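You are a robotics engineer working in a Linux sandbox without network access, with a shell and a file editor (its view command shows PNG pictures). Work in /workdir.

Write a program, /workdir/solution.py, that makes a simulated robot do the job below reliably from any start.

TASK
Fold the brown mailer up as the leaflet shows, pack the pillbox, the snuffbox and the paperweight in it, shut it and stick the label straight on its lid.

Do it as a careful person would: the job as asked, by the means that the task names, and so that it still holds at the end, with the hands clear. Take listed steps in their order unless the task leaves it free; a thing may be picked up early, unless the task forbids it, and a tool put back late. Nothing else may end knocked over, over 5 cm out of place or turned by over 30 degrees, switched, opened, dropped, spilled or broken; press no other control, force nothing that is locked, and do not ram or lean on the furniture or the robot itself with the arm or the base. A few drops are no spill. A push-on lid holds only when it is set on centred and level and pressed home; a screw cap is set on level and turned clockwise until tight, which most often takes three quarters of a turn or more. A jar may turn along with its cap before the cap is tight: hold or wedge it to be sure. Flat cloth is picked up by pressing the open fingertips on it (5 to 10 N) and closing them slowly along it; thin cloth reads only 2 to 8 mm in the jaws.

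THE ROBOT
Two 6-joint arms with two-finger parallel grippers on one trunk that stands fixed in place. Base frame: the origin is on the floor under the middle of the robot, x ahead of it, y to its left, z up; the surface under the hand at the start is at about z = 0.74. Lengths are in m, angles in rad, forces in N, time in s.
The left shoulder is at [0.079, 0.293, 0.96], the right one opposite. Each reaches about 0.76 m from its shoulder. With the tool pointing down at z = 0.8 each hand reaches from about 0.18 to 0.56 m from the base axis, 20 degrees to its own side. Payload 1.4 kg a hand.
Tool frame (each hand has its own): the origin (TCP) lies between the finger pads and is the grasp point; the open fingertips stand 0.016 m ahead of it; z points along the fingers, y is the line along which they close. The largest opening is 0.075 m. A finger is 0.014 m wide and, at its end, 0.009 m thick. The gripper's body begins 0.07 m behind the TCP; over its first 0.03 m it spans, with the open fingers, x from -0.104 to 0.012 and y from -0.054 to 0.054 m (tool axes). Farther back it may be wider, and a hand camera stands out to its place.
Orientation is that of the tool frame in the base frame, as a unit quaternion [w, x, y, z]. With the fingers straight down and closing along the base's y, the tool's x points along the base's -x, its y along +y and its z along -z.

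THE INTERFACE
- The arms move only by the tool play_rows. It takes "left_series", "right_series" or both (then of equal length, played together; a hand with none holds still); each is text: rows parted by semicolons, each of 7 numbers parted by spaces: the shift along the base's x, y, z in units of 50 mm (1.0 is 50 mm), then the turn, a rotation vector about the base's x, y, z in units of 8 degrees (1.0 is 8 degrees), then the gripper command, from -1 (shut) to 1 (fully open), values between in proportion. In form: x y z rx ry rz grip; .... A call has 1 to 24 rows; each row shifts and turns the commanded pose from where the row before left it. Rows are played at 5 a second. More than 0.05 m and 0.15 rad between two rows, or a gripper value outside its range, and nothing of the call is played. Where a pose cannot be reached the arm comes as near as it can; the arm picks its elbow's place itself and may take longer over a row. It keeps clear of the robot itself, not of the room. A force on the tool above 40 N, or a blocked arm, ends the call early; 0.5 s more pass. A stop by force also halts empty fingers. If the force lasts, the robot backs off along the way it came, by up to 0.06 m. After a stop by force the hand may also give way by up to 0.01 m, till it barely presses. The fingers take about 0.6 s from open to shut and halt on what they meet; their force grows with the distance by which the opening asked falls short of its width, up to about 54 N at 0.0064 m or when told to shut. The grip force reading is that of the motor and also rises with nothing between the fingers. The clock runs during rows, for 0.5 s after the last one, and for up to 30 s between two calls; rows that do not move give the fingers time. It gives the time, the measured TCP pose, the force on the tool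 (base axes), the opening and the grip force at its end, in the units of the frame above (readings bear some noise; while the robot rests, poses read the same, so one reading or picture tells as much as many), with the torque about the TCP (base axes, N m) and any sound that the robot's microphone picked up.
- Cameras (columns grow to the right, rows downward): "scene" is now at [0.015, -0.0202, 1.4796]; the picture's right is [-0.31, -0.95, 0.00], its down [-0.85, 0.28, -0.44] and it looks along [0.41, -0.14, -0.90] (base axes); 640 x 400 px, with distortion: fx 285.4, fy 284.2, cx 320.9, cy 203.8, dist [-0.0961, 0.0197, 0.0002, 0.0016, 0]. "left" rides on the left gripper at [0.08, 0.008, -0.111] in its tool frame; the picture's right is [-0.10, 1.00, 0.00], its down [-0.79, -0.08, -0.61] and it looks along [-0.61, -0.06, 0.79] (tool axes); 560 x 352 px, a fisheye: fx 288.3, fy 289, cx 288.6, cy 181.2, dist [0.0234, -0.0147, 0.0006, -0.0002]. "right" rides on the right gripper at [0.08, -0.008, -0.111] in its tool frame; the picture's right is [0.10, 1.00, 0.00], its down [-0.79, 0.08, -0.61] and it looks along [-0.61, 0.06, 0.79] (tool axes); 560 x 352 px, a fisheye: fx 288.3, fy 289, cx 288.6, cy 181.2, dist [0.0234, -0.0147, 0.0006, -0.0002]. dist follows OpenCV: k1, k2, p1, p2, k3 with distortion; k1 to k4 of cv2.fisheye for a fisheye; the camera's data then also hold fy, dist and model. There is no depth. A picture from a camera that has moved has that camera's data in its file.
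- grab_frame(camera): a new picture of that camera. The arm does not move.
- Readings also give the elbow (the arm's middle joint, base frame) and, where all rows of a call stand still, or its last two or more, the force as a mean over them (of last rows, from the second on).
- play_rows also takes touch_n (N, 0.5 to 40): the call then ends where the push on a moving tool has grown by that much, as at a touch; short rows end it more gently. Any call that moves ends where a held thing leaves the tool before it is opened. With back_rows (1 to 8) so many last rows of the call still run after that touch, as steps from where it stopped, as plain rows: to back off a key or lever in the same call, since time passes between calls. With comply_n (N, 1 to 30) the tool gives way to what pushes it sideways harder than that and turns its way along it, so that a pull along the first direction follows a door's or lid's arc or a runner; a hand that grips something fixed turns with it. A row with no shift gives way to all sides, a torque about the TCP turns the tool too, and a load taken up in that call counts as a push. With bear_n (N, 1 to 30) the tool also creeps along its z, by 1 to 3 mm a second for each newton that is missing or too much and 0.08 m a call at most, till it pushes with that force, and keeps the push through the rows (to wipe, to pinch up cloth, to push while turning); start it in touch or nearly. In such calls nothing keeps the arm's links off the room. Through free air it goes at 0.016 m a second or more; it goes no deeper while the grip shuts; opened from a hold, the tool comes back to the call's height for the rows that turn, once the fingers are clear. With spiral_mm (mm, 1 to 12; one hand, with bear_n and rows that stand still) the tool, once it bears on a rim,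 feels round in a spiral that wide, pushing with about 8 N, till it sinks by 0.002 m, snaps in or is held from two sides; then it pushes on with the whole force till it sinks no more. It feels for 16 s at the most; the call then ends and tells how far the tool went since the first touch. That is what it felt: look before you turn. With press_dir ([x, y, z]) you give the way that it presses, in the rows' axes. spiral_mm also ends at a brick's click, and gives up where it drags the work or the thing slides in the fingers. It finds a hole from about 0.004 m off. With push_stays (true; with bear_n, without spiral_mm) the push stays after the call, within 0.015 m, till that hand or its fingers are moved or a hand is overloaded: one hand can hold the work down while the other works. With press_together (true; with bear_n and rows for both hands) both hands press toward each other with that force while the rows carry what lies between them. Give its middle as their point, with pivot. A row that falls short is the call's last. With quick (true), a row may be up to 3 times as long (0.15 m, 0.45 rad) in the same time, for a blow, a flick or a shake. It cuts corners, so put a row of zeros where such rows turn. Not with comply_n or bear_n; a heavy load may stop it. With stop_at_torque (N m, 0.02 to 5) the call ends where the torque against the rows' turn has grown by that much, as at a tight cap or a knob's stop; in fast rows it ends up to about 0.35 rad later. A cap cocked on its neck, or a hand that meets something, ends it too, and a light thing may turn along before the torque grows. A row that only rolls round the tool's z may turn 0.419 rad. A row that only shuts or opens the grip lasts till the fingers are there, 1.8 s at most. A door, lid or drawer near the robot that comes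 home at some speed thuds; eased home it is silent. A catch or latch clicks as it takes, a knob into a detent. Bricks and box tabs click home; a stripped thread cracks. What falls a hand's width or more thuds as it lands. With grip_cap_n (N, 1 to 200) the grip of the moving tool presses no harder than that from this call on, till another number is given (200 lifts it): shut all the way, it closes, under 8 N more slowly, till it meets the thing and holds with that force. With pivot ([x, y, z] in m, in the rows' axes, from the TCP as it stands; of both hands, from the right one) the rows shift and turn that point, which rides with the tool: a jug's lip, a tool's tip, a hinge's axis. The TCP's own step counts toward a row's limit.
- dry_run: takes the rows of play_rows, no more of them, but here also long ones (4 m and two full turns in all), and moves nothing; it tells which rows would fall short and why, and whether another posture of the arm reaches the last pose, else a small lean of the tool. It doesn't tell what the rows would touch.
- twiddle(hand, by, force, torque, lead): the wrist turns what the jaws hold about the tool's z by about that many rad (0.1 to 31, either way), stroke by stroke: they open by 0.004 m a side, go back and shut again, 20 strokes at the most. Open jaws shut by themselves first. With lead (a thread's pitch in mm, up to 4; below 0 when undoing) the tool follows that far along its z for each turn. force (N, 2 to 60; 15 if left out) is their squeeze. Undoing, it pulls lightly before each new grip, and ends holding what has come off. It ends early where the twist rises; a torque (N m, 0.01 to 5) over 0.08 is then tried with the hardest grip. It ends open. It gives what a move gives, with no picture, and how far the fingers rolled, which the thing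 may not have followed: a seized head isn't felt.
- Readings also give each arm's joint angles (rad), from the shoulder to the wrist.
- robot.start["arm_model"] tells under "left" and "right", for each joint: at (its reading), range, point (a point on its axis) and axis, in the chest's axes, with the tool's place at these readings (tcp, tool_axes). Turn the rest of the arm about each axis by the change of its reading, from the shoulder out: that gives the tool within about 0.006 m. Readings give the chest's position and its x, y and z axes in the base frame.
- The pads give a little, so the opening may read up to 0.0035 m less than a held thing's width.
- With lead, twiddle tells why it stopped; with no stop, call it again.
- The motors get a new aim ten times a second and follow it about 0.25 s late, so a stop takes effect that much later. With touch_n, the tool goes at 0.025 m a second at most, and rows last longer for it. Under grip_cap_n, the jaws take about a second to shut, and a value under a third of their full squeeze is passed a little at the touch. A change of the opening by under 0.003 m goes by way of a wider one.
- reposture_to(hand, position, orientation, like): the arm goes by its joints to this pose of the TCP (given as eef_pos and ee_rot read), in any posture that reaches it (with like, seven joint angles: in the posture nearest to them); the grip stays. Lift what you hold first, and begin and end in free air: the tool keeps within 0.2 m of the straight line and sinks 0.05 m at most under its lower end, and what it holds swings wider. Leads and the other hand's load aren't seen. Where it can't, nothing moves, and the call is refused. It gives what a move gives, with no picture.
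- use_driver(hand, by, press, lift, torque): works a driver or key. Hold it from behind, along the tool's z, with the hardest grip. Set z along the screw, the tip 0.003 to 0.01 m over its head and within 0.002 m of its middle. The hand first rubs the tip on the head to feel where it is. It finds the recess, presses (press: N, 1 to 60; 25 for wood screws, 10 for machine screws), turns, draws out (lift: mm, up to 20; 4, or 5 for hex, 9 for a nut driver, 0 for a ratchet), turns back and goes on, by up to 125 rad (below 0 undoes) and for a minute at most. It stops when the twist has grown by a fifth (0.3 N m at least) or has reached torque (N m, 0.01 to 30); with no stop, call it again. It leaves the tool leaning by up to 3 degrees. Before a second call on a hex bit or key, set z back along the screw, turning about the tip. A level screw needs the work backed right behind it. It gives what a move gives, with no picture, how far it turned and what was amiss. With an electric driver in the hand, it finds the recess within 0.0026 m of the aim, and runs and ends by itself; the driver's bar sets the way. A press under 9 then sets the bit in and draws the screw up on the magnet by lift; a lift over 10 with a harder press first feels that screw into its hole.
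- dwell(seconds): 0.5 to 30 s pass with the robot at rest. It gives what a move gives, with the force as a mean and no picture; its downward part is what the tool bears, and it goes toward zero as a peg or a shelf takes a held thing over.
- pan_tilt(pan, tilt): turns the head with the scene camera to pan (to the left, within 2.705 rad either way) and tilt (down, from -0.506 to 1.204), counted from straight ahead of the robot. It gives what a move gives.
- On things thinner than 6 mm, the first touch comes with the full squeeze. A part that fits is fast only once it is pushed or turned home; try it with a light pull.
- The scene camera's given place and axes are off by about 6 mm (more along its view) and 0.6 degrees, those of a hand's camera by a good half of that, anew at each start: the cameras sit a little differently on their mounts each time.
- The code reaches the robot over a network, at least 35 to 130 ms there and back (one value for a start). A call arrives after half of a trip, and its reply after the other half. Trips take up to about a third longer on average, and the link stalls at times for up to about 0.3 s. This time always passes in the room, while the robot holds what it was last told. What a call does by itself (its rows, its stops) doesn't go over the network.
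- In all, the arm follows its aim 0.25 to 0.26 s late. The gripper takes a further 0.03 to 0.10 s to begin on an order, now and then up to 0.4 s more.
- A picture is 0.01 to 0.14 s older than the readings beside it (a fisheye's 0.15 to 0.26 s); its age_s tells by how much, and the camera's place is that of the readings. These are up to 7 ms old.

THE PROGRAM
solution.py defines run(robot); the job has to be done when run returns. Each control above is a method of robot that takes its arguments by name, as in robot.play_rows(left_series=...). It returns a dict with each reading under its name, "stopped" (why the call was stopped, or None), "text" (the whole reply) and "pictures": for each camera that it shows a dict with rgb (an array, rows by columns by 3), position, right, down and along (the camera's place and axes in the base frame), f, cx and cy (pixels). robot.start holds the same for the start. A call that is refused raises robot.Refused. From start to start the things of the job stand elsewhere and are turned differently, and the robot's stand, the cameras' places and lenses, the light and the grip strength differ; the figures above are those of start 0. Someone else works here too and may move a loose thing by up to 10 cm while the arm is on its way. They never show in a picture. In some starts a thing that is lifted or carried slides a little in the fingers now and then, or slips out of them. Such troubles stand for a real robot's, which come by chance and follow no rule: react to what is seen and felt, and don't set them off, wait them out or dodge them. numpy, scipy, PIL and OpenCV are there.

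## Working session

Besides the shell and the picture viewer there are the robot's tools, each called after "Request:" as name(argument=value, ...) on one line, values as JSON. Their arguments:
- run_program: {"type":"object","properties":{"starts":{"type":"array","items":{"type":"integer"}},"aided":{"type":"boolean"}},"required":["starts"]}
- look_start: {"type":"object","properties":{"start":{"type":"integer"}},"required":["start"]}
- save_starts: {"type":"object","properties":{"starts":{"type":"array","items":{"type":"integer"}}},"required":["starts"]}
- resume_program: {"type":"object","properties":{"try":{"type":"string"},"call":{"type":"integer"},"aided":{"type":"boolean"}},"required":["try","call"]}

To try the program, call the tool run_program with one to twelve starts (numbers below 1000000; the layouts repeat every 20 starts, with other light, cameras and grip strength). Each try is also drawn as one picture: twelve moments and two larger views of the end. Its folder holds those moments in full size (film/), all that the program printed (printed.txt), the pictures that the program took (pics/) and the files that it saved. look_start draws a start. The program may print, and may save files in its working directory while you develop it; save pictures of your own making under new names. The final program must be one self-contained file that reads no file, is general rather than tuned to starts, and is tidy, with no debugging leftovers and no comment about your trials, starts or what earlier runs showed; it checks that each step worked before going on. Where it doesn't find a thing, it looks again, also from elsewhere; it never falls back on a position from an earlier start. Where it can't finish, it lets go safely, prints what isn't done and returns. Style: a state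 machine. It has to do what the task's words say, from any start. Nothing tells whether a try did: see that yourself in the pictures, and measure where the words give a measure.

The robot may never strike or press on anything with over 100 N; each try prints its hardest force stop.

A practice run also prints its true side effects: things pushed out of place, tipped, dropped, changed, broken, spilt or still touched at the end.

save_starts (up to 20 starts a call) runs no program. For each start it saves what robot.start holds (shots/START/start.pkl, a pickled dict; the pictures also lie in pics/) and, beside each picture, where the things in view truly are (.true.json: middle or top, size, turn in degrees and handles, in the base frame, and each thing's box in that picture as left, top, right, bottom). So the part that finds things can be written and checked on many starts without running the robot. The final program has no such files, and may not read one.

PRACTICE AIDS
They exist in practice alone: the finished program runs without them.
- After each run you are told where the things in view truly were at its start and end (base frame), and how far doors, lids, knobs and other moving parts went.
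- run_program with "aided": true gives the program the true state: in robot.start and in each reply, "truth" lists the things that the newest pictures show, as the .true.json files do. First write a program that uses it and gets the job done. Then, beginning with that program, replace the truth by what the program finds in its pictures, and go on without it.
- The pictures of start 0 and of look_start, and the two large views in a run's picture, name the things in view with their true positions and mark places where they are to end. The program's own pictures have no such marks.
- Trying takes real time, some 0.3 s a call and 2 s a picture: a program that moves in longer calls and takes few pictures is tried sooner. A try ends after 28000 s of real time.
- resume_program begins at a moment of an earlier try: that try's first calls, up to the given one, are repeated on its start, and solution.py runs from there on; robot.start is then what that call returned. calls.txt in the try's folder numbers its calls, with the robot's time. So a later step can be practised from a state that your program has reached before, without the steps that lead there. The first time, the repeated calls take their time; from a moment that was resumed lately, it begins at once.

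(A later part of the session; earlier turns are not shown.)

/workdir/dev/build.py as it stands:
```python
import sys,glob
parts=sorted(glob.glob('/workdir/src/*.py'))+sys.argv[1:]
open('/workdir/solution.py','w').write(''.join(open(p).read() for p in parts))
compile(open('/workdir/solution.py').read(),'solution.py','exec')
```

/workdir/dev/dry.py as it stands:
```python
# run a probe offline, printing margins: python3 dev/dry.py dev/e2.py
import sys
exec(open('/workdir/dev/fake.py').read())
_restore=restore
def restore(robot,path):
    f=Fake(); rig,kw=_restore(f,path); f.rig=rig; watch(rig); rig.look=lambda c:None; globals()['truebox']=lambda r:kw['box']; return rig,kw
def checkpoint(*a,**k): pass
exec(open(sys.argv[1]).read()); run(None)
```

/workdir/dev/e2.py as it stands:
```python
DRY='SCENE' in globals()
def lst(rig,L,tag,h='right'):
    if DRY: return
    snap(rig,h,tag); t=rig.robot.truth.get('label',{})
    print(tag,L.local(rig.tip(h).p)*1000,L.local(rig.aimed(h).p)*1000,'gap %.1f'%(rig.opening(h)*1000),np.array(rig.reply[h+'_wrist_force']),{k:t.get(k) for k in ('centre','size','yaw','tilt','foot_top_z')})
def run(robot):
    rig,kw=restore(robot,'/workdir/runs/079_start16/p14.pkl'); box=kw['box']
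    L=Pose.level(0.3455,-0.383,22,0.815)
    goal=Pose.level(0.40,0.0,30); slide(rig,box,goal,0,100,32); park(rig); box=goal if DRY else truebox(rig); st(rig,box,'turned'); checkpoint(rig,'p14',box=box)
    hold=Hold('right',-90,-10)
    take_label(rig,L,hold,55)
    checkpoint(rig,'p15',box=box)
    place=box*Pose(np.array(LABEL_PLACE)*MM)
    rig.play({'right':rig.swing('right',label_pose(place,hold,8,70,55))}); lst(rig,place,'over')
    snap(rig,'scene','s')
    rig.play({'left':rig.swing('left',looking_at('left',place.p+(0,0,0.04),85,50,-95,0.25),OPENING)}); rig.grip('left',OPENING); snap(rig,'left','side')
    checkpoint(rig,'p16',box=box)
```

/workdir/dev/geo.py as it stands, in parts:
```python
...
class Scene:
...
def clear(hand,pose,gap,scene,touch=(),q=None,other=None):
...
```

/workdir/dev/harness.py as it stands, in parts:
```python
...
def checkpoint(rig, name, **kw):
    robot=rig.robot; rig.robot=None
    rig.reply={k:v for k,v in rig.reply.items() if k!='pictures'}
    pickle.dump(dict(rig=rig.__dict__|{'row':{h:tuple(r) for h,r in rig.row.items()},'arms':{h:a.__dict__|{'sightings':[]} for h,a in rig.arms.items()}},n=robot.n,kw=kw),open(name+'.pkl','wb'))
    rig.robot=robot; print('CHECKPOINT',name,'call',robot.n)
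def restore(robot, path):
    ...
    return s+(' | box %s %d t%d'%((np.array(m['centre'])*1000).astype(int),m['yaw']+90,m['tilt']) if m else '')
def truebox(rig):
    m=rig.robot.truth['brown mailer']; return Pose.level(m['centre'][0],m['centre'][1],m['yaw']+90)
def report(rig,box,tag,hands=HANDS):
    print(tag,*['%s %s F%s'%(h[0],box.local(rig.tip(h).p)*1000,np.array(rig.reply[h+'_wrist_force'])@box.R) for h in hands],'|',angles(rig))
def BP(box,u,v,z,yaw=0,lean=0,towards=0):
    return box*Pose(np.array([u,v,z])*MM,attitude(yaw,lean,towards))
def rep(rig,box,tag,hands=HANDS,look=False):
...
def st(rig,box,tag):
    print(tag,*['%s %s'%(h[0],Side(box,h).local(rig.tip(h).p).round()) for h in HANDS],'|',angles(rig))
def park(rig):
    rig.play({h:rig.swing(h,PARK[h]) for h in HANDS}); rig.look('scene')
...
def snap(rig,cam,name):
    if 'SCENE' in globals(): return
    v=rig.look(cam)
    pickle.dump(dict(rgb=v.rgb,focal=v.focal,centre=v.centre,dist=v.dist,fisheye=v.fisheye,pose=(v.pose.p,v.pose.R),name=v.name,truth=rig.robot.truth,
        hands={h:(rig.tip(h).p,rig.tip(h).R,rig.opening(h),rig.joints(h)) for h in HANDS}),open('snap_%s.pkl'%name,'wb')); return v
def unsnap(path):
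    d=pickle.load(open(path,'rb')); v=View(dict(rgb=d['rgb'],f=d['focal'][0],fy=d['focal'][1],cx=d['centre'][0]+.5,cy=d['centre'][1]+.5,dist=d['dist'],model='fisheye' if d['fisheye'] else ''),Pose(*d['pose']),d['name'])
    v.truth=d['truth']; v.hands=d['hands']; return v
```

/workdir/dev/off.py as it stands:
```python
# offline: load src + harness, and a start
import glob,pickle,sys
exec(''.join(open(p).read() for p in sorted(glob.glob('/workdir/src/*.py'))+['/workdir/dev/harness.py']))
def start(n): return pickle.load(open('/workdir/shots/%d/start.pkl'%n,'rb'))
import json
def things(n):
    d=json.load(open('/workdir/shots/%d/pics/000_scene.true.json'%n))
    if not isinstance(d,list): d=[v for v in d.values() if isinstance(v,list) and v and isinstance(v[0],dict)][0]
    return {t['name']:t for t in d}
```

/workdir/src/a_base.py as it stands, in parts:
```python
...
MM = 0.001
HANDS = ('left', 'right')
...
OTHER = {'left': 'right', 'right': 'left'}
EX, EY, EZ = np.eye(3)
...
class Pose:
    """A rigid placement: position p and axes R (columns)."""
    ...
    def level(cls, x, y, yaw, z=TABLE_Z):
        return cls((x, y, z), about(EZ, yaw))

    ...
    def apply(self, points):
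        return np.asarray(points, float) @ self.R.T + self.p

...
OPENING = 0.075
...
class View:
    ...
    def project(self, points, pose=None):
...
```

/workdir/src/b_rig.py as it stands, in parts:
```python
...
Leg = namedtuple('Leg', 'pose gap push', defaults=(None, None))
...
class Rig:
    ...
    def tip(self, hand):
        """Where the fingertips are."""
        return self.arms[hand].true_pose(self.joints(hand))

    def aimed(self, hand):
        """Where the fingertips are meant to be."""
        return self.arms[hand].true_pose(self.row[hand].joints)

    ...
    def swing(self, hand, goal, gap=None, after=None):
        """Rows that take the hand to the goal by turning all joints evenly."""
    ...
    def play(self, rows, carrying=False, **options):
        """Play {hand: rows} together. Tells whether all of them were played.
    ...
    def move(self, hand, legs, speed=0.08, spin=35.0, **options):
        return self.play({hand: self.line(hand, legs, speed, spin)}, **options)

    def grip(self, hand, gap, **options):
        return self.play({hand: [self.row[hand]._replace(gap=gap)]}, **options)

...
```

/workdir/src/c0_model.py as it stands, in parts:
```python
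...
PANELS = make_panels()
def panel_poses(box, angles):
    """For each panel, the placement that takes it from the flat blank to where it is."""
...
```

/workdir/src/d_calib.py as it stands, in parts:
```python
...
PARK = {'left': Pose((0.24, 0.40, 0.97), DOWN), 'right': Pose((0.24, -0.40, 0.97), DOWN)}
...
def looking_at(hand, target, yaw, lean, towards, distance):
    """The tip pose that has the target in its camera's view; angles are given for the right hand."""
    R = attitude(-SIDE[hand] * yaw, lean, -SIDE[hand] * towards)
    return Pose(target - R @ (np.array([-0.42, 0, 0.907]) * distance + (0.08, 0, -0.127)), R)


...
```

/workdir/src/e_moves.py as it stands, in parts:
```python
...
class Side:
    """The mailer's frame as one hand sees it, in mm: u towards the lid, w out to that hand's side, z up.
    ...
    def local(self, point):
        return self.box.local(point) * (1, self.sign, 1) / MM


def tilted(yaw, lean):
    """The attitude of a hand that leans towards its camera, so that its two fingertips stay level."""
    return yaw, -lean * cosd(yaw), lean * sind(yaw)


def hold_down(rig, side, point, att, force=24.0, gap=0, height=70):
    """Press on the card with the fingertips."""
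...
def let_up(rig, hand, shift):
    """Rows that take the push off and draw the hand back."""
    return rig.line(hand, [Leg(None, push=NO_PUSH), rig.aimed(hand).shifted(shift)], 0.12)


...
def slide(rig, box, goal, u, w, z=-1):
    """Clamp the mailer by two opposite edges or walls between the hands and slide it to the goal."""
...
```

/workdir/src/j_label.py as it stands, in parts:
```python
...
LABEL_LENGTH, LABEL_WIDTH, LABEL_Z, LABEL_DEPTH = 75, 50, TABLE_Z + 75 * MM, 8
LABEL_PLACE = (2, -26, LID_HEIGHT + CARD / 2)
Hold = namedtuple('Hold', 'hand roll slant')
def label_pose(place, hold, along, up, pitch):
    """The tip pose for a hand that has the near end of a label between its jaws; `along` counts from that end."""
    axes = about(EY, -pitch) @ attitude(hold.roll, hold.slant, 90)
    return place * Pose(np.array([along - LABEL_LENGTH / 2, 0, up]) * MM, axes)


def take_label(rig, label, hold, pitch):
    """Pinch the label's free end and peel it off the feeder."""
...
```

Request:
resume_program(try="079_start16", call=347, aided=true)

```text
start 16: the program crashed; ended at 787 s after 5 calls; force stops 0; side effects: none; picture: runs/081_start16/film.png
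truly, at the start (base frame, m): brown mailer middle [0.369, -0.034, 0.741], turned -101.0 degrees; pillbox middle [0.295, 0.306, 0.751], turned -124.0 degrees; brown mailer inside top [0.373, -0.035, 0.743], turned -101.0 degrees; snuffbox middle [0.502, 0.289, 0.751], turned -43.0 degrees; paperweight middle [0.364, 0.264, 0.751], turned -109.0 degrees; label middle [0.346, -0.382, 0.815], turned -68.0 degrees; label feeder middle [0.388, -0.365, 0.777], turned -68.0 degrees; brown mailer left front ear middle [0.316, 0.096, 0.741], turned to -0.0 degrees (shut 90.0, open 0.0); brown mailer left inner wall middle [0.406, 0.149, 0.741], turned to -0.0 degrees (shut 90.0, open 0.0); brown mailer left wall top middle [0.4, 0.12, 0.741], turned to -0.0 degrees (shut 90.0, open 0.0); brown mailer left outer wall middle [0.394, 0.09, 0.741], turned to -0.0 degrees (shut 90.0, open 0.0); brown mailer front wall middle [0.292, -0.018, 0.741], turned to 0.0 degrees (shut 90.0, open 0.0); brown mailer left back ear middle [0.469, 0.066, 0.741], turned to 0.0 degrees (shut 90.0, open 0.0); brown mailer right inner wall middle [0.333, -0.217, 0.741], turned to 0.0 degrees (shut 90.0, open 0.0); brown mailer back wall middle [0.447, -0.049, 0.741], turned to -0.0 degrees (shut 90.0, open 0.0); brown mailer right wall top middle [0.339, -0.188, 0.741], turned to -0.0 degrees (shut 90.0, open 0.0)
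truly, at the end (base frame, m): label middle [0.345, -0.383, 0.815], turned -68.0 degrees; label feeder middle [0.387, -0.365, 0.777], turned -68.0 degrees; brown mailer left wall top middle [0.355, 0.08, 0.796], turned to 94.0 degrees (shut 90.0, open 0.0); brown mailer left outer wall middle [0.353, 0.083, 0.769], turned to 89.5 degrees (shut 90.0, open 0.0); brown mailer left inner wall middle [0.357, 0.076, 0.769], turned to 85.3 degrees (shut 90.0, open 0.0); brown mailer left lid wing middle [0.359, 0.073, 0.775], turned to 88.8 degrees (shut 90.0, open 0.0); brown mailer right wall top middle [0.451, -0.085, 0.797], turned to 84.4 degrees (shut 90.0, open 0.0); brown mailer right outer wall middle [0.452, -0.088, 0.769], turned to 89.5 degrees (shut 90.0, open 0.0); brown mailer right lid wing middle [0.447, -0.078, 0.775], turned to 88.9 degrees (shut 90.0, open 0.0); brown mailer right inner wall middle [0.449, -0.082, 0.77], turned to 94.8 degrees (shut 90.0, open 0.0); brown mailer front wall middle [0.358, -0.029, 0.769], turned to 89.1 degrees (shut 90.0, open 0.0); brown mailer tuck flap middle [0.36, -0.027, 0.769], turned to 88.8 degrees (shut 90.0, open 0.0)
truly, parts that move: brown mailer left front ear turns from 90 (shut) to 0 (open) degrees: -0 at the start, -0 to -0 on the way, -0 at the end; brown mailer left inner wall turns from 90 (shut) to 0 (open) degrees: -0 at the start, -0 to 85.3 on the way, 85.3 at the end; brown mailer left wall top turns from 90 (shut) to 0 (open) degrees: -0 at the start, -0 to 94.4 on the way, 94 at the end; brown mailer left outer wall turns from 90 (shut) to 0 (open) degrees: -0 at the start, -0 to 90.4 on the way, 89.5 at the end; brown mailer front wall turns from 90 (shut) to 0 (open) degrees: 0 at the start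, 0 to 89.1 on the way, 89.1 at the end; brown mailer left back ear turns from 90 (shut) to 0 (open) degrees: 0 at the start, 0 to 0 on the way, 0 at the end; brown mailer right inner wall turns from 90 (shut) to 0 (open) degrees: 0 at the start, 0 to 94.8 on the way, 94.8 at the end; brown mailer back wall turns from 90 (shut) to 0 (open) degrees: -0 at the start, -0 to -0 on the way, -0 at the end
Traceback (most recent call last):
  File "solution.py", line 1281, in run
    goal=Pose.level(0.40,0.0,30); slide(rig,box,goal,0,100,32); park(rig); box=goal if DRY else truebox(rig); st(rig,box,'turned'); checkpoint(rig,'p14',box=box)
                                                                                                ~~~~~~~^^^^^
  File "solution.py", line 1222, in truebox
    m=rig.robot.truth['brown mailer']; return Pose.level(m['centre'][0],m['centre'][1],m['yaw']+90)
      ~~~~~~~~~~~~~~~^^^^^^^^^^^^^^^^
KeyError: 'brown mailer'
```

```bash
cd /workdir && python3 - <<'E'
s=open('dev/harness.py').read()
s=s.replace("""def truebox(rig):
""","""def truebox(rig):
    T=rig.robot.truth
    if 'brown mailer' not in T:
        n=[n for n in ('outer wall','wall top','inner wall') if 'left '+n in T and 'right '+n in T][0]
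        a,b=np.array(T['left '+n]['centre']),np.array(T['right '+n]['centre']); return Pose.level(*(a+b)[:2]/2,np.degrees(np.arctan2(b[0]-a[0],a[1]-b[1])))
""")
open('dev/harness.py','w').write(s)
s=open('dev/e2.py').read()
s=s.replace("slide(rig,box,goal,0,100,32); park(rig); box=goal if DRY else truebox(rig); st(rig,box,'turned'); checkpoint(rig,'p14',box=box)","box=goal if DRY else truebox(rig); rig.robot.n=352; st(rig,box,'turned'); checkpoint(rig,'p14',box=box)")
open('dev/e2.py','w').write(s)
E
python3 dev/build.py dev/harness.py dev/e2.py
```

```text
(no output)
```

Request:
resume_program(try="081_start16", call=352, aided=true)

```text
start 16: the program ran to its end; ended at 808 s after 18 calls; force stops 0; side effects: parcel label is still touched; picture: runs/082_start16/film.png
truly, at the start (base frame, m): brown mailer middle [0.369, -0.034, 0.741], turned -101.0 degrees; pillbox middle [0.295, 0.306, 0.751], turned -124.0 degrees; brown mailer inside top [0.373, -0.035, 0.743], turned -101.0 degrees; snuffbox middle [0.502, 0.289, 0.751], turned -43.0 degrees; paperweight middle [0.364, 0.264, 0.751], turned -109.0 degrees; label middle [0.346, -0.382, 0.815], turned -68.0 degrees; label feeder middle [0.388, -0.365, 0.777], turned -68.0 degrees; brown mailer left front ear middle [0.316, 0.096, 0.741], turned to -0.0 degrees (shut 90.0, open 0.0); brown mailer left inner wall middle [0.406, 0.149, 0.741], turned to -0.0 degrees (shut 90.0, open 0.0); brown mailer left wall top middle [0.4, 0.12, 0.741], turned to -0.0 degrees (shut 90.0, open 0.0); brown mailer left outer wall middle [0.394, 0.09, 0.741], turned to -0.0 degrees (shut 90.0, open 0.0); brown mailer front wall middle [0.292, -0.018, 0.741], turned to 0.0 degrees (shut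 90.0, open 0.0); brown mailer left back ear middle [0.469, 0.066, 0.741], turned to 0.0 degrees (shut 90.0, open 0.0); brown mailer right inner wall middle [0.333, -0.217, 0.741], turned to 0.0 degrees (shut 90.0, open 0.0); brown mailer back wall middle [0.447, -0.049, 0.741], turned to -0.0 degrees (shut 90.0, open 0.0); brown mailer right wall top middle [0.339, -0.188, 0.741], turned to -0.0 degrees (shut 90.0, open 0.0)
truly, at the end (base frame, m): brown mailer middle [0.403, -0.003, 0.741], turned -60.0 degrees; label middle [0.412, -0.03, 0.846], turned -61.0 degrees; brown mailer lid middle [0.403, -0.002, 0.795], turned to 90.7 degrees (shut 90.0, open 0.0); brown mailer tuck flap middle [0.36, -0.027, 0.769], turned to 88.8 degrees (shut 90.0, open 0.0); brown mailer front wall middle [0.358, -0.029, 0.769], turned to 89.1 degrees (shut 90.0, open 0.0); brown mailer right wall top middle [0.451, -0.085, 0.797], turned to 84.4 degrees (shut 90.0, open 0.0); brown mailer left wall top middle [0.355, 0.08, 0.796], turned to 94.0 degrees (shut 90.0, open 0.0); brown mailer right inner wall middle [0.449, -0.082, 0.77], turned to 94.8 degrees (shut 90.0, open 0.0); brown mailer left lid wing middle [0.359, 0.073, 0.775], turned to 88.8 degrees (shut 90.0, open 0.0); brown mailer right outer wall middle [0.452, -0.088, 0.769], turned to 89.5 degrees (shut 90.0, open 0.0); brown mailer left inner wall middle [0.357, 0.076, 0.769], turned to 85.3 degrees (shut 90.0, open 0.0); brown mailer left outer wall middle [0.353, 0.083, 0.769], turned to 89.5 degrees (shut 90.0, open 0.0); brown mailer back wall middle [0.447, 0.023, 0.769], turned to 91.4 degrees (shut 90.0, open 0.0); leaflet middle [0.724, 0.074, 0.873], turned -84.0 degrees; label feeder middle [0.387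, -0.365, 0.777], turned -68.0 degrees
truly, parts that move: brown mailer left front ear turns from 90 (shut) to 0 (open) degrees: -0 at the start, -0 to -0 on the way, -0 at the end; brown mailer left inner wall turns from 90 (shut) to 0 (open) degrees: -0 at the start, -0 to 85.3 on the way, 85.3 at the end; brown mailer left wall top turns from 90 (shut) to 0 (open) degrees: -0 at the start, -0 to 94.4 on the way, 94 at the end; brown mailer left outer wall turns from 90 (shut) to 0 (open) degrees: -0 at the start, -0 to 90.4 on the way, 89.5 at the end; brown mailer front wall turns from 90 (shut) to 0 (open) degrees: 0 at the start, 0 to 89.1 on the way, 89.1 at the end; brown mailer left back ear turns from 90 (shut) to 0 (open) degrees: 0 at the start, 0 to 0 on the way, 0 at the end; brown mailer right inner wall turns from 90 (shut) to 0 (open) degrees: 0 at the start, 0 to 94.8 on the way, 94.8 at the end; brown mailer back wall turns from 90 (shut) to 0 (open) degrees: -0 at the start, -0 to 91.4 on the way, 91.4 at the end
turned l [ 61. 430. 230.] r [-339.  263.  230.] | F=89 Li=85 Llidw=88 Lo=89 Lt=94 Ri=94 Ro=89 Rt=84
CHECKPOINT p14 call 352
open [-26.6   1.1   1.3] [-25.5   0.    3.7] gap 30.2 [ 0.6 -0.5  0. ] {'centre': [0.345, -0.383, 0.815], 'size': [0.05, 0.075, 0.0], 'yaw': -68.0, 'tilt': 0, 'foot_top_z': [0.815, 0.816]}
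pinched [-26.6   2.6   8.9] [-28.5  -0.    4.7] gap 0.0 [1.8 1.4 2.7] {'centre': [0.346, -0.383, 0.821], 'size': [0.05, 0.075, 0.0], 'yaw': -68.0, 'tilt': 0, 'foot_top_z': [0.814, 0.829]}
up1 [-22.9   1.6  26. ] [-23.5   0.   25. ] gap 0.0 [ 0.7 -0.5 -1.2] {'centre': [0.348, -0.385, 0.83], 'size': [0.05, 0.075, 0.0], 'yaw': -69.0, 'tilt': 23, 'foot_top_z': [0.815, 0.846]}
up2 [-12.9   2.1  53. ] [-12.5   0.   55. ] gap 0.0 [ 0.   0.2 -1.4] {'centre': [0.353, -0.382, 0.85], 'size': [0.05, 0.075, 0.0], 'yaw': -69.0, 'tilt': 38, 'foot_top_z': [0.827, 0.873]}
up3 [-12.8   2.1  98.6] [-12.5  -0.  100. ] gap 0.0 [-0.2  0.1  0. ] {'centre': [0.353, -0.382, 0.896], 'size': [0.05, 0.075, 0.0], 'yaw': -69.0, 'tilt': 38, 'foot_top_z': [0.873, 0.919]}
CHECKPOINT p15 call 364
over [-31.3   1.6  66.6] [-29.5   0.   70. ] gap 0.0 [0.3 0.1 0.7] {'centre': [0.412, -0.03, 0.846], 'size': [0.05, 0.075, 0.0], 'yaw': -61.0, 'tilt': 39, 'foot_top_z': [0.823, 0.87]}
CHECKPOINT p16 call 370
```

```bash
cd /workdir
python3 - <<'E'
exec(open('/workdir/dev/off.py').read())
V=[unsnap('runs/082_start16/snap_%s.pkl'%n) for n in ('open','pinched','over','side')]
ims=[cv2.resize(v.rgb[::-1,::-1],None,fx=1.25,fy=1.25,interpolation=cv2.INTER_CUBIC) for v in V]
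cv2.imwrite('v/a.png',np.vstack([np.hstack(ims[:2]),np.hstack(ims[2:])])[...,::-1])
E
```

```text
(no output)
```

View /workdir/v/a.png

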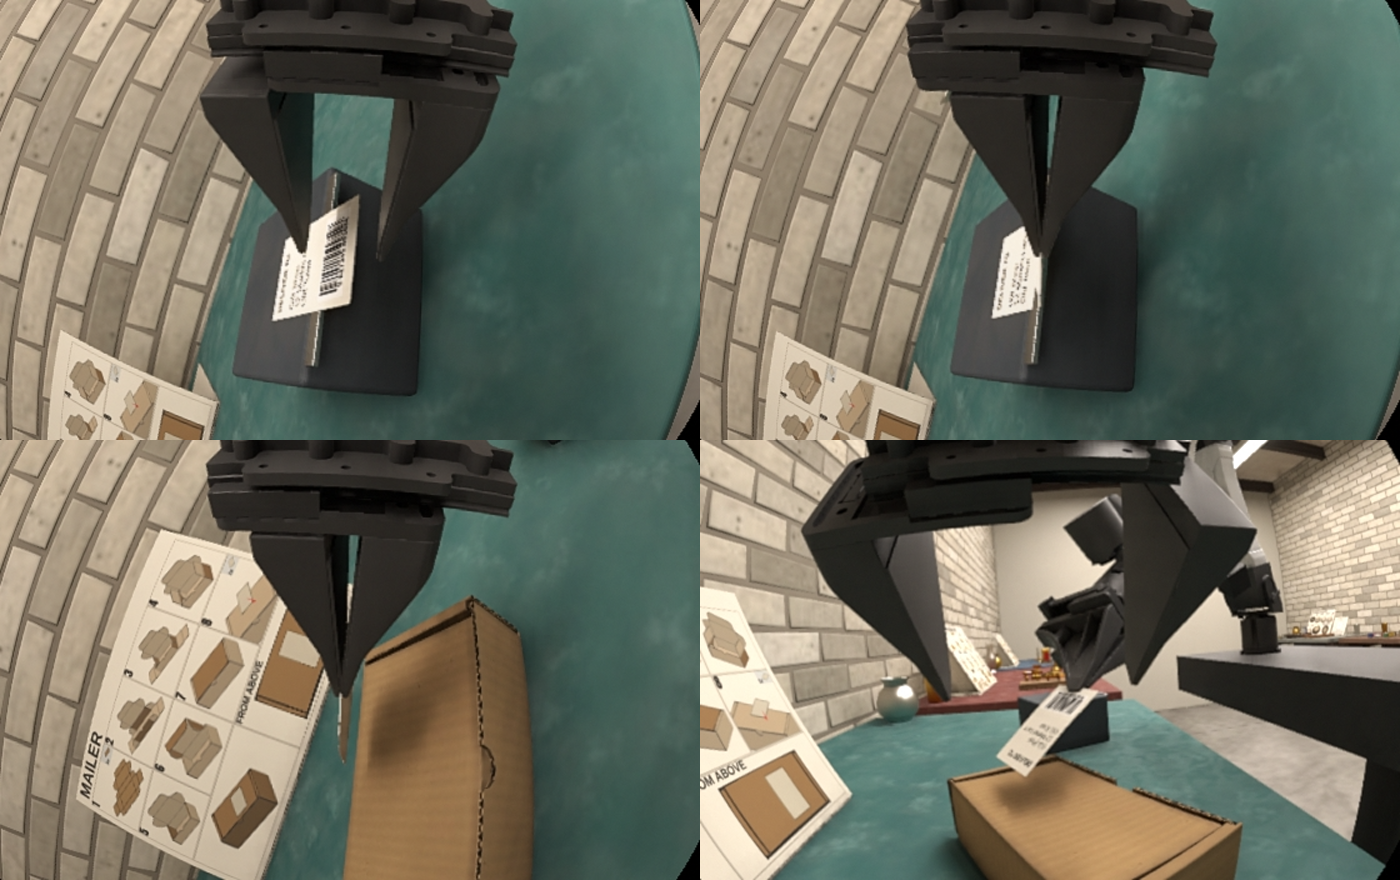

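```bash
cd /workdir && cat >> src/j_label.py <<'E'


LAY = [(24.5, 50), (24.5, 41), (18, 30), (14, 20), (12.3, 13), (11.5, 8.5)]


def dab(side, along, gap, force=8):
    """Legs that press the fingertips on the label's place, `along` from its near end."""
    point, att = np.add(LABEL_PLACE, (along - LABEL_LENGTH / 2, 0, 1)) * (1, side.sign, 1), tilted(0, 0)
    return [side.leg(point + 9 * EZ, att, gap=gap), side.leg(point, att, -force * EZ), side.leg(point + 9 * EZ, att)]


def lay_label(rig, box, hold, pitch):
    """Set the label's far end on the lid, lay the rest down, pin it with the other hand and draw the jaws off it."""
    place, other = box * Pose(np.array(LABEL_PLACE) * MM), Side(box, OTHER[hold.hand])

    def leg(along, up, gap=0):
        return Leg(label_pose(place, hold, along, up, pitch), gap * MM)

    for key in LAY:
        rig.move(hold.hand, [leg(*key)], 0.03); lst(rig,place,'lay%d'%key[1])
    att = (75, 0, 30)
    def spot(along): return np.add(LABEL_PLACE, (along - LABEL_LENGTH / 2, 0, 1)) * (1, other.sign, 1)
    hold_down(rig, other, spot(62), att, 8, 0, 50); lst(rig,place,'pin1')
    rig.move(other.hand, [other.leg(spot(60) + 9 * EZ, att), other.leg(spot(42) + 10 * EZ, att), other.leg(spot(42), att, -10 * EZ)], 0.05); lst(rig,place,'pin2')
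    rig.move(hold.hand, [leg(12.5, 11.5, 8)], 0.01); rig.grip(hold.hand, 0.008); lst(rig,place,'opened')
    rig.move(hold.hand, [leg(4, 11.5, 8)], 0.02); lst(rig,place,'back1')
    rig.move(hold.hand, [leg(-12, 11.5, 8)], 0.02); lst(rig,place,'back2')
    rig.move(hold.hand, [leg(-30, 14, 8), leg(-35, 50, 8)], 0.04); lst(rig,place,'back3')
    rig.play({other.hand: let_up(rig, other.hand, 0.04 * EZ)})
E
cat > dev/e2.py <<'E'
DRY='SCENE' in globals()
def lst(rig,L,tag,h='right'):
    if DRY: return
    snap(rig,h,tag); t=rig.robot.truth.get('label')
    print(tag,L.local(rig.tip(h).p)*1000,(rig.tip(h).p-rig.aimed(h).p)@L.R*1000,np.array(rig.reply[h+'_wrist_force']),t and (L.local(t['centre'])*1000,t['yaw']+90-round(L.yaw),t['tilt'],t['foot_top_z']))
def run(robot):
    rig,kw=restore(robot,'/workdir/runs/082_start16/p16.pkl'); box=kw['box']
    hold=Hold('right',-90,-10)
    lay_label(rig,box,hold,55)
    rig.play({'right':rig.swing('right',PARK['right'])})
    place=box*Pose(np.array(LABEL_PLACE)*MM)
    rig.play({'left':rig.swing('left',looking_at('left',place.p,60,25,-120,0.2),OPENING)}); rig.grip('left',OPENING); lst(rig,place,'laid','left')
    checkpoint(rig,'p17',box=box)
    if not DRY: print(rig.robot.truth['label'])
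E
python3 dev/dry.py dev/e2.py 2>&1 | cut -c1-170| uniq; python3 dev/build.py dev/harness.py dev/e2.py
```

```text
move<lay_label   
hold_down<lay_label other 15(body@13/14)
move<lay_label   other -1(finger@6/7) real 18(tip@4/7)
move<lay_label   other -5(finger@1/2) real 15(finger@1/2)
grip<lay_label   other -5(finger@0/1) real 15(finger@0/1)
move<lay_label   other -3(finger@0/3) real 18(finger@0/3)
move<lay_label   other 4(body@0/4)
move<lay_label   other 4(body@6/8)
lay_label<run    other 5(body@0/5)
run<<module>     r.lim 9(j4@15/16)
run<<module>     
grip<run         
```

```bash
cd /workdir && sed -i 's/att = (75, 0, 30)/att = (85, 8, 34)/; s/spot(42)/spot(47)/g; s/spot(62)/spot(66)/; s/spot(60)/spot(64)/' src/j_label.py && python3 dev/dry.py dev/e2.py 2>&1 | cut -c1-170| uniq; python3 dev/build.py dev/harness.py dev/e2.py
```

```text
move<lay_label   
hold_down<lay_label other 20(tip@4/12)
move<lay_label   other 3(finger@6/7) real 24(tip@4/7)
move<lay_label   other 1(finger@1/2) real 23(tip@1/2)
grip<lay_label   other 1(finger@0/1) real 23(tip@0/1)
move<lay_label   other 1(finger@0/3)
move<lay_label   other 11(finger@0/4)
move<lay_label   other 12(body@7/8)
lay_label<run    other 17(body@0/5)
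run<<module>     r.lim 9(j4@15/16)
run<<module>     
grip<run         
```

Request:
resume_program(try="082_start16", call=370, aided=true)

```text
start 16: the program ran to its end; ended at 836 s after 30 calls; force stops 0; side effects: none; picture: runs/083_start16/film.png
truly, at the start (base frame, m): brown mailer middle [0.369, -0.034, 0.741], turned -101.0 degrees; pillbox middle [0.295, 0.306, 0.751], turned -124.0 degrees; brown mailer inside top [0.373, -0.035, 0.743], turned -101.0 degrees; snuffbox middle [0.502, 0.289, 0.751], turned -43.0 degrees; paperweight middle [0.364, 0.264, 0.751], turned -109.0 degrees; label middle [0.346, -0.382, 0.815], turned -68.0 degrees; label feeder middle [0.388, -0.365, 0.777], turned -68.0 degrees; brown mailer left front ear middle [0.316, 0.096, 0.741], turned to -0.0 degrees (shut 90.0, open 0.0); brown mailer left inner wall middle [0.406, 0.149, 0.741], turned to -0.0 degrees (shut 90.0, open 0.0); brown mailer left wall top middle [0.4, 0.12, 0.741], turned to -0.0 degrees (shut 90.0, open 0.0); brown mailer left outer wall middle [0.394, 0.09, 0.741], turned to -0.0 degrees (shut 90.0, open 0.0); brown mailer front wall middle [0.292, -0.018, 0.741], turned to 0.0 degrees (shut 90.0, open 0.0); brown mailer left back ear middle [0.469, 0.066, 0.741], turned to 0.0 degrees (shut 90.0, open 0.0); brown mailer right inner wall middle [0.333, -0.217, 0.741], turned to 0.0 degrees (shut 90.0, open 0.0); brown mailer back wall middle [0.447, -0.049, 0.741], turned to -0.0 degrees (shut 90.0, open 0.0); brown mailer right wall top middle [0.339, -0.188, 0.741], turned to -0.0 degrees (shut 90.0, open 0.0)
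truly, at the end (base frame, m): label middle [0.419, -0.026, 0.797], turned -61.0 degrees; brown mailer lid middle [0.404, -0.003, 0.795], turned to 90.3 degrees (shut 90.0, open 0.0); brown mailer tuck flap middle [0.361, -0.028, 0.769], turned to 89.3 degrees (shut 90.0, open 0.0); brown mailer back wall middle [0.447, 0.022, 0.769], turned to 91.4 degrees (shut 90.0, open 0.0); brown mailer front wall middle [0.359, -0.029, 0.769], turned to 89.0 degrees (shut 90.0, open 0.0); brown mailer left wall top middle [0.356, 0.079, 0.796], turned to 93.9 degrees (shut 90.0, open 0.0); brown mailer left lid wing middle [0.36, 0.073, 0.775], turned to 88.8 degrees (shut 90.0, open 0.0); brown mailer left inner wall middle [0.358, 0.076, 0.769], turned to 85.3 degrees (shut 90.0, open 0.0); brown mailer right wall top middle [0.451, -0.086, 0.797], turned to 84.4 degrees (shut 90.0, open 0.0); brown mailer left outer wall middle [0.354, 0.082, 0.769], turned to 89.5 degrees (shut 90.0, open 0.0); brown mailer right lid wing middle [0.447, -0.079, 0.775], turned to 88.8 degrees (shut 90.0, open 0.0); brown mailer left front ear middle [0.33, 0.064, 0.768], turned to 89.4 degrees (shut 90.0, open 0.0); brown mailer right inner wall middle [0.449, -0.082, 0.77], turned to 94.8 degrees (shut 90.0, open 0.0); brown mailer right outer wall middle [0.453, -0.088, 0.769], turned to 89.5 degrees (shut 90.0, open 0.0); label feeder middle [0.387, -0.365, 0.777], turned -68.0 degrees; leaflet middle [0.724, 0.074, 0.873], turned -84.0 degrees
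truly, parts that move: brown mailer left front ear turns from 90 (shut) to 0 (open) degrees: -0 at the start, -0 to 89.4 on the way, 89.4 at the end; brown mailer left inner wall turns from 90 (shut) to 0 (open) degrees: -0 at the start, -0 to 85.3 on the way, 85.3 at the end; brown mailer left wall top turns from 90 (shut) to 0 (open) degrees: -0 at the start, -0 to 94 on the way, 93.9 at the end; brown mailer left outer wall turns from 90 (shut) to 0 (open) degrees: -0 at the start, -0 to 89.5 on the way, 89.5 at the end; brown mailer front wall turns from 90 (shut) to 0 (open) degrees: 0 at the start, 0 to 89.1 on the way, 89 at the end; brown mailer left back ear turns from 90 (shut) to 0 (open) degrees: 0 at the start, 0 to 0 on the way, 0 at the end; brown mailer right inner wall turns from 90 (shut) to 0 (open) degrees: 0 at the start, 0 to 94.8 on the way, 94.8 at the end; brown mailer back wall turns from 90 (shut) to 0 (open) degrees: -0 at the start, -0 to 91.4 on the way, 91.4 at the end
lay50 [-14.8   1.3  47.4] [-1.8  1.3 -2.6] [-1.5 -0.5  1.3] (array([ 8.9, -4. , 28.6]), -1.0, 39, [0.803, 0.85])
lay41 [-13.5   0.5  39.3] [-0.5  0.5 -1.7] [-0.7  0.6 -0.7] (array([10.8, -2.8, 22.6]), -1.0, 36, [0.798, 0.842])
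lay30 [-21.    0.9  26.8] [-1.5  0.9 -3.2] [ 0.3 -0.3  1. ] (array([ 6.3, -2.5, 16.6]), -1.0, 23, [0.798, 0.83])
lay20 [-25.6   1.1  17.3] [-2.1  1.1 -2.7] [-0.5  0.3  1.1] (array([ 3.2, -1.9, 11.6]), -1.0, 14, [0.798, 0.82])
lay13 [-27.1   1.   10. ] [-1.9  1.  -3. ] [ 0.1 -0.5  0. ] (array([ 1.9, -2.2,  7.6]), -1.0, 2, [0.796, 0.813])
lay8 [-27.    0.4   8. ] [-1.   0.4 -0.5] [-0.4 -1.4  1.2] (array([ 1.9, -2.2,  6.6]), -1.0, 2, [0.796, 0.811])
pin1 [-26.7   0.9   8.3] [-0.7  0.9 -0.2] [1.3 0.6 0.2] (array([ 2.4, -1.4,  6.6]), -1.0, 1, [0.796, 0.811])
pin2 [-26.8   0.9   8. ] [-0.8  0.9 -0.5] [1.5 1.7 0.5] (array([ 2.4, -1.4,  6.6]), -1.0, 0, [0.796, 0.811])
opened [-28.1   1.2   8. ] [-3.1  1.2 -3.5] [-0.1 -0.3 -0.6] (array([ 1. , -1.7,  3.6]), -1.0, 2, [0.796, 0.806])
back1 [-35.2   0.6   8.1] [-1.7  0.6 -3.4] [ 0.8  0.4 -0.1] (array([ 1. , -1.7, -1.4]), -1.0, 2, [0.794, 0.798])
back2 [-51.4   1.    8.8] [-1.9  1.  -2.7] [ 0.6 -0.2  0. ] (array([ 1. , -1.7, -1.4]), -1.0, 2, [0.794, 0.798])
back3 [-75.7   1.3  46.4] [-3.2  1.3 -3.6] [ 1.2 -0.2 -2.1] (array([ 1. , -1.7, -1.4]), -1.0, 2, [0.794, 0.798])
laid [-0.3 28.5 48.5] [-0.3  1.9  0.8] [ 0.1 -1.  -0.8] (array([ 0.5, -2.6, -0.4]), -1.0, 2, [0.796, 0.798])
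CHECKPOINT p17 call 400
{'name': 'label', 'centre': [0.419, -0.026, 0.797], 'size': [0.05, 0.075, 0.0], 'yaw': -61.0, 'tilt': 2, 'foot_top_z': [0.796, 0.798]}
```

```bash
cd /workdir
python3 - <<'E'
exec(open('/workdir/dev/off.py').read())
V=[unsnap('runs/083_start16/snap_%s.pkl'%n) for n in ('lay8','opened','back2','laid')]
ims=[cv2.resize(v.rgb[::-1,::-1][60:352,100:460],None,fx=1.6,fy=1.6,interpolation=cv2.INTER_CUBIC) for v in V]
cv2.imwrite('v/a.png',np.vstack([np.hstack(ims[:2]),np.hstack(ims[2:])])[...,::-1])
E
```

```text
(no output)
```

View /workdir/v/a.png

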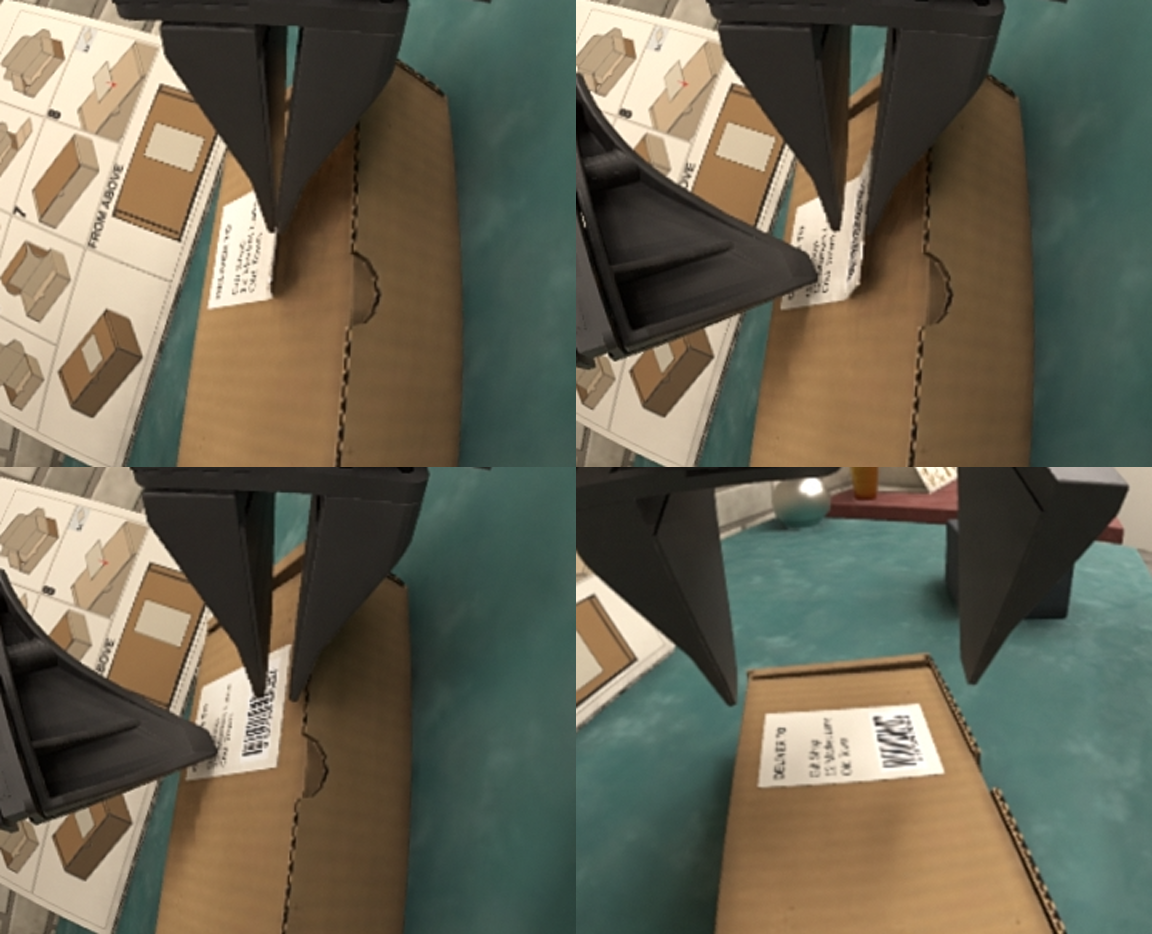

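```bash
cd /workdir && cat > dev/g14.py <<'E'
exec(open('/workdir/dev/opt.py').read())
ref={'right':unsnap('runs/080_start16/snap_f2.pkl'),'left':unsnap('runs/082_start16/snap_side.pkl')}
st1={'back':88,'front':86,'left back ear':90,'right front ear':90,'right back ear':90,'left outer':40,'left top':25}
rows=[]
for point,att in (((-60,150,230),(10,-8,24)),((-70,160,220),(25,-8,22)),((-60,140,220),(45,-6,16))):
  ims=[]
  for bx,by,stt in ((0.305,0,{'back':26}),(0.41,0,st1),(0.41,0.13,st1)):
    box=Pose.level(bx,by,0); txt=''
    for h in HANDS:
        pose=Side(box,h).pose(np.add(point,(max(0,(0.38-bx)*1000),0,0)),att); c,q=clear(h,pose,0.075,Scene(box,stt)); txt+=' | '+fmt({k:v for k,v in c.items() if v[0]<40})
    print(point,att,bx,by,txt)
    v=ref['right']; cam=pose*ARMS['right'].given_mount; im=np.where((v.rgb.max(axis=2)<75)[...,None],v.rgb,200).astype(np.uint8).copy()
    for n,T in panel_poses(box,stt).items():
        o=PANELS[n].outline; o=np.vstack([np.linspace(a,b,5) for a,b in zip(o,np.roll(o,-1,0))])
        cv2.polylines(im,[v.project(T.apply(o),cam).astype(np.int32)],True,(255,0,0),1)
    ims.append(im[::-1,::-1])
  rows.append(np.hstack(ims))
cv2.imwrite('v/a.png',cv2.resize(np.vstack(rows)[...,::-1],None,fx=0.75,fy=0.75,interpolation=cv2.INTER_AREA))
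E
python3 dev/g14.py
```

```text
(-60, 150, 230) (10, -8, 24) 0.305 0  | reach 28(j4) | reach 28(j4)
(-60, 150, 230) (10, -8, 24) 0.41 0  | reach 27(j4) | reach 27(j4)
(-60, 150, 230) (10, -8, 24) 0.41 0.13  | reach 17(j4) | reach 32(j4)
(-70, 160, 220) (25, -8, 22) 0.305 0  | reach 29(j4) | reach 29(j4)
(-70, 160, 220) (25, -8, 22) 0.41 0  | reach 29(j4) | reach 29(j4)
(-70, 160, 220) (25, -8, 22) 0.41 0.13  | reach 19(j4) | reach 32(j4)
(-60, 140, 220) (45, -6, 16) 0.305 0  | reach 25(j4) | reach 25(j4)
(-60, 140, 220) (45, -6, 16) 0.41 0  | reach 24(j4) | reach 24(j4)
(-60, 140, 220) (45, -6, 16) 0.41 0.13  | reach 19(j4) | reach 22(j4)
```

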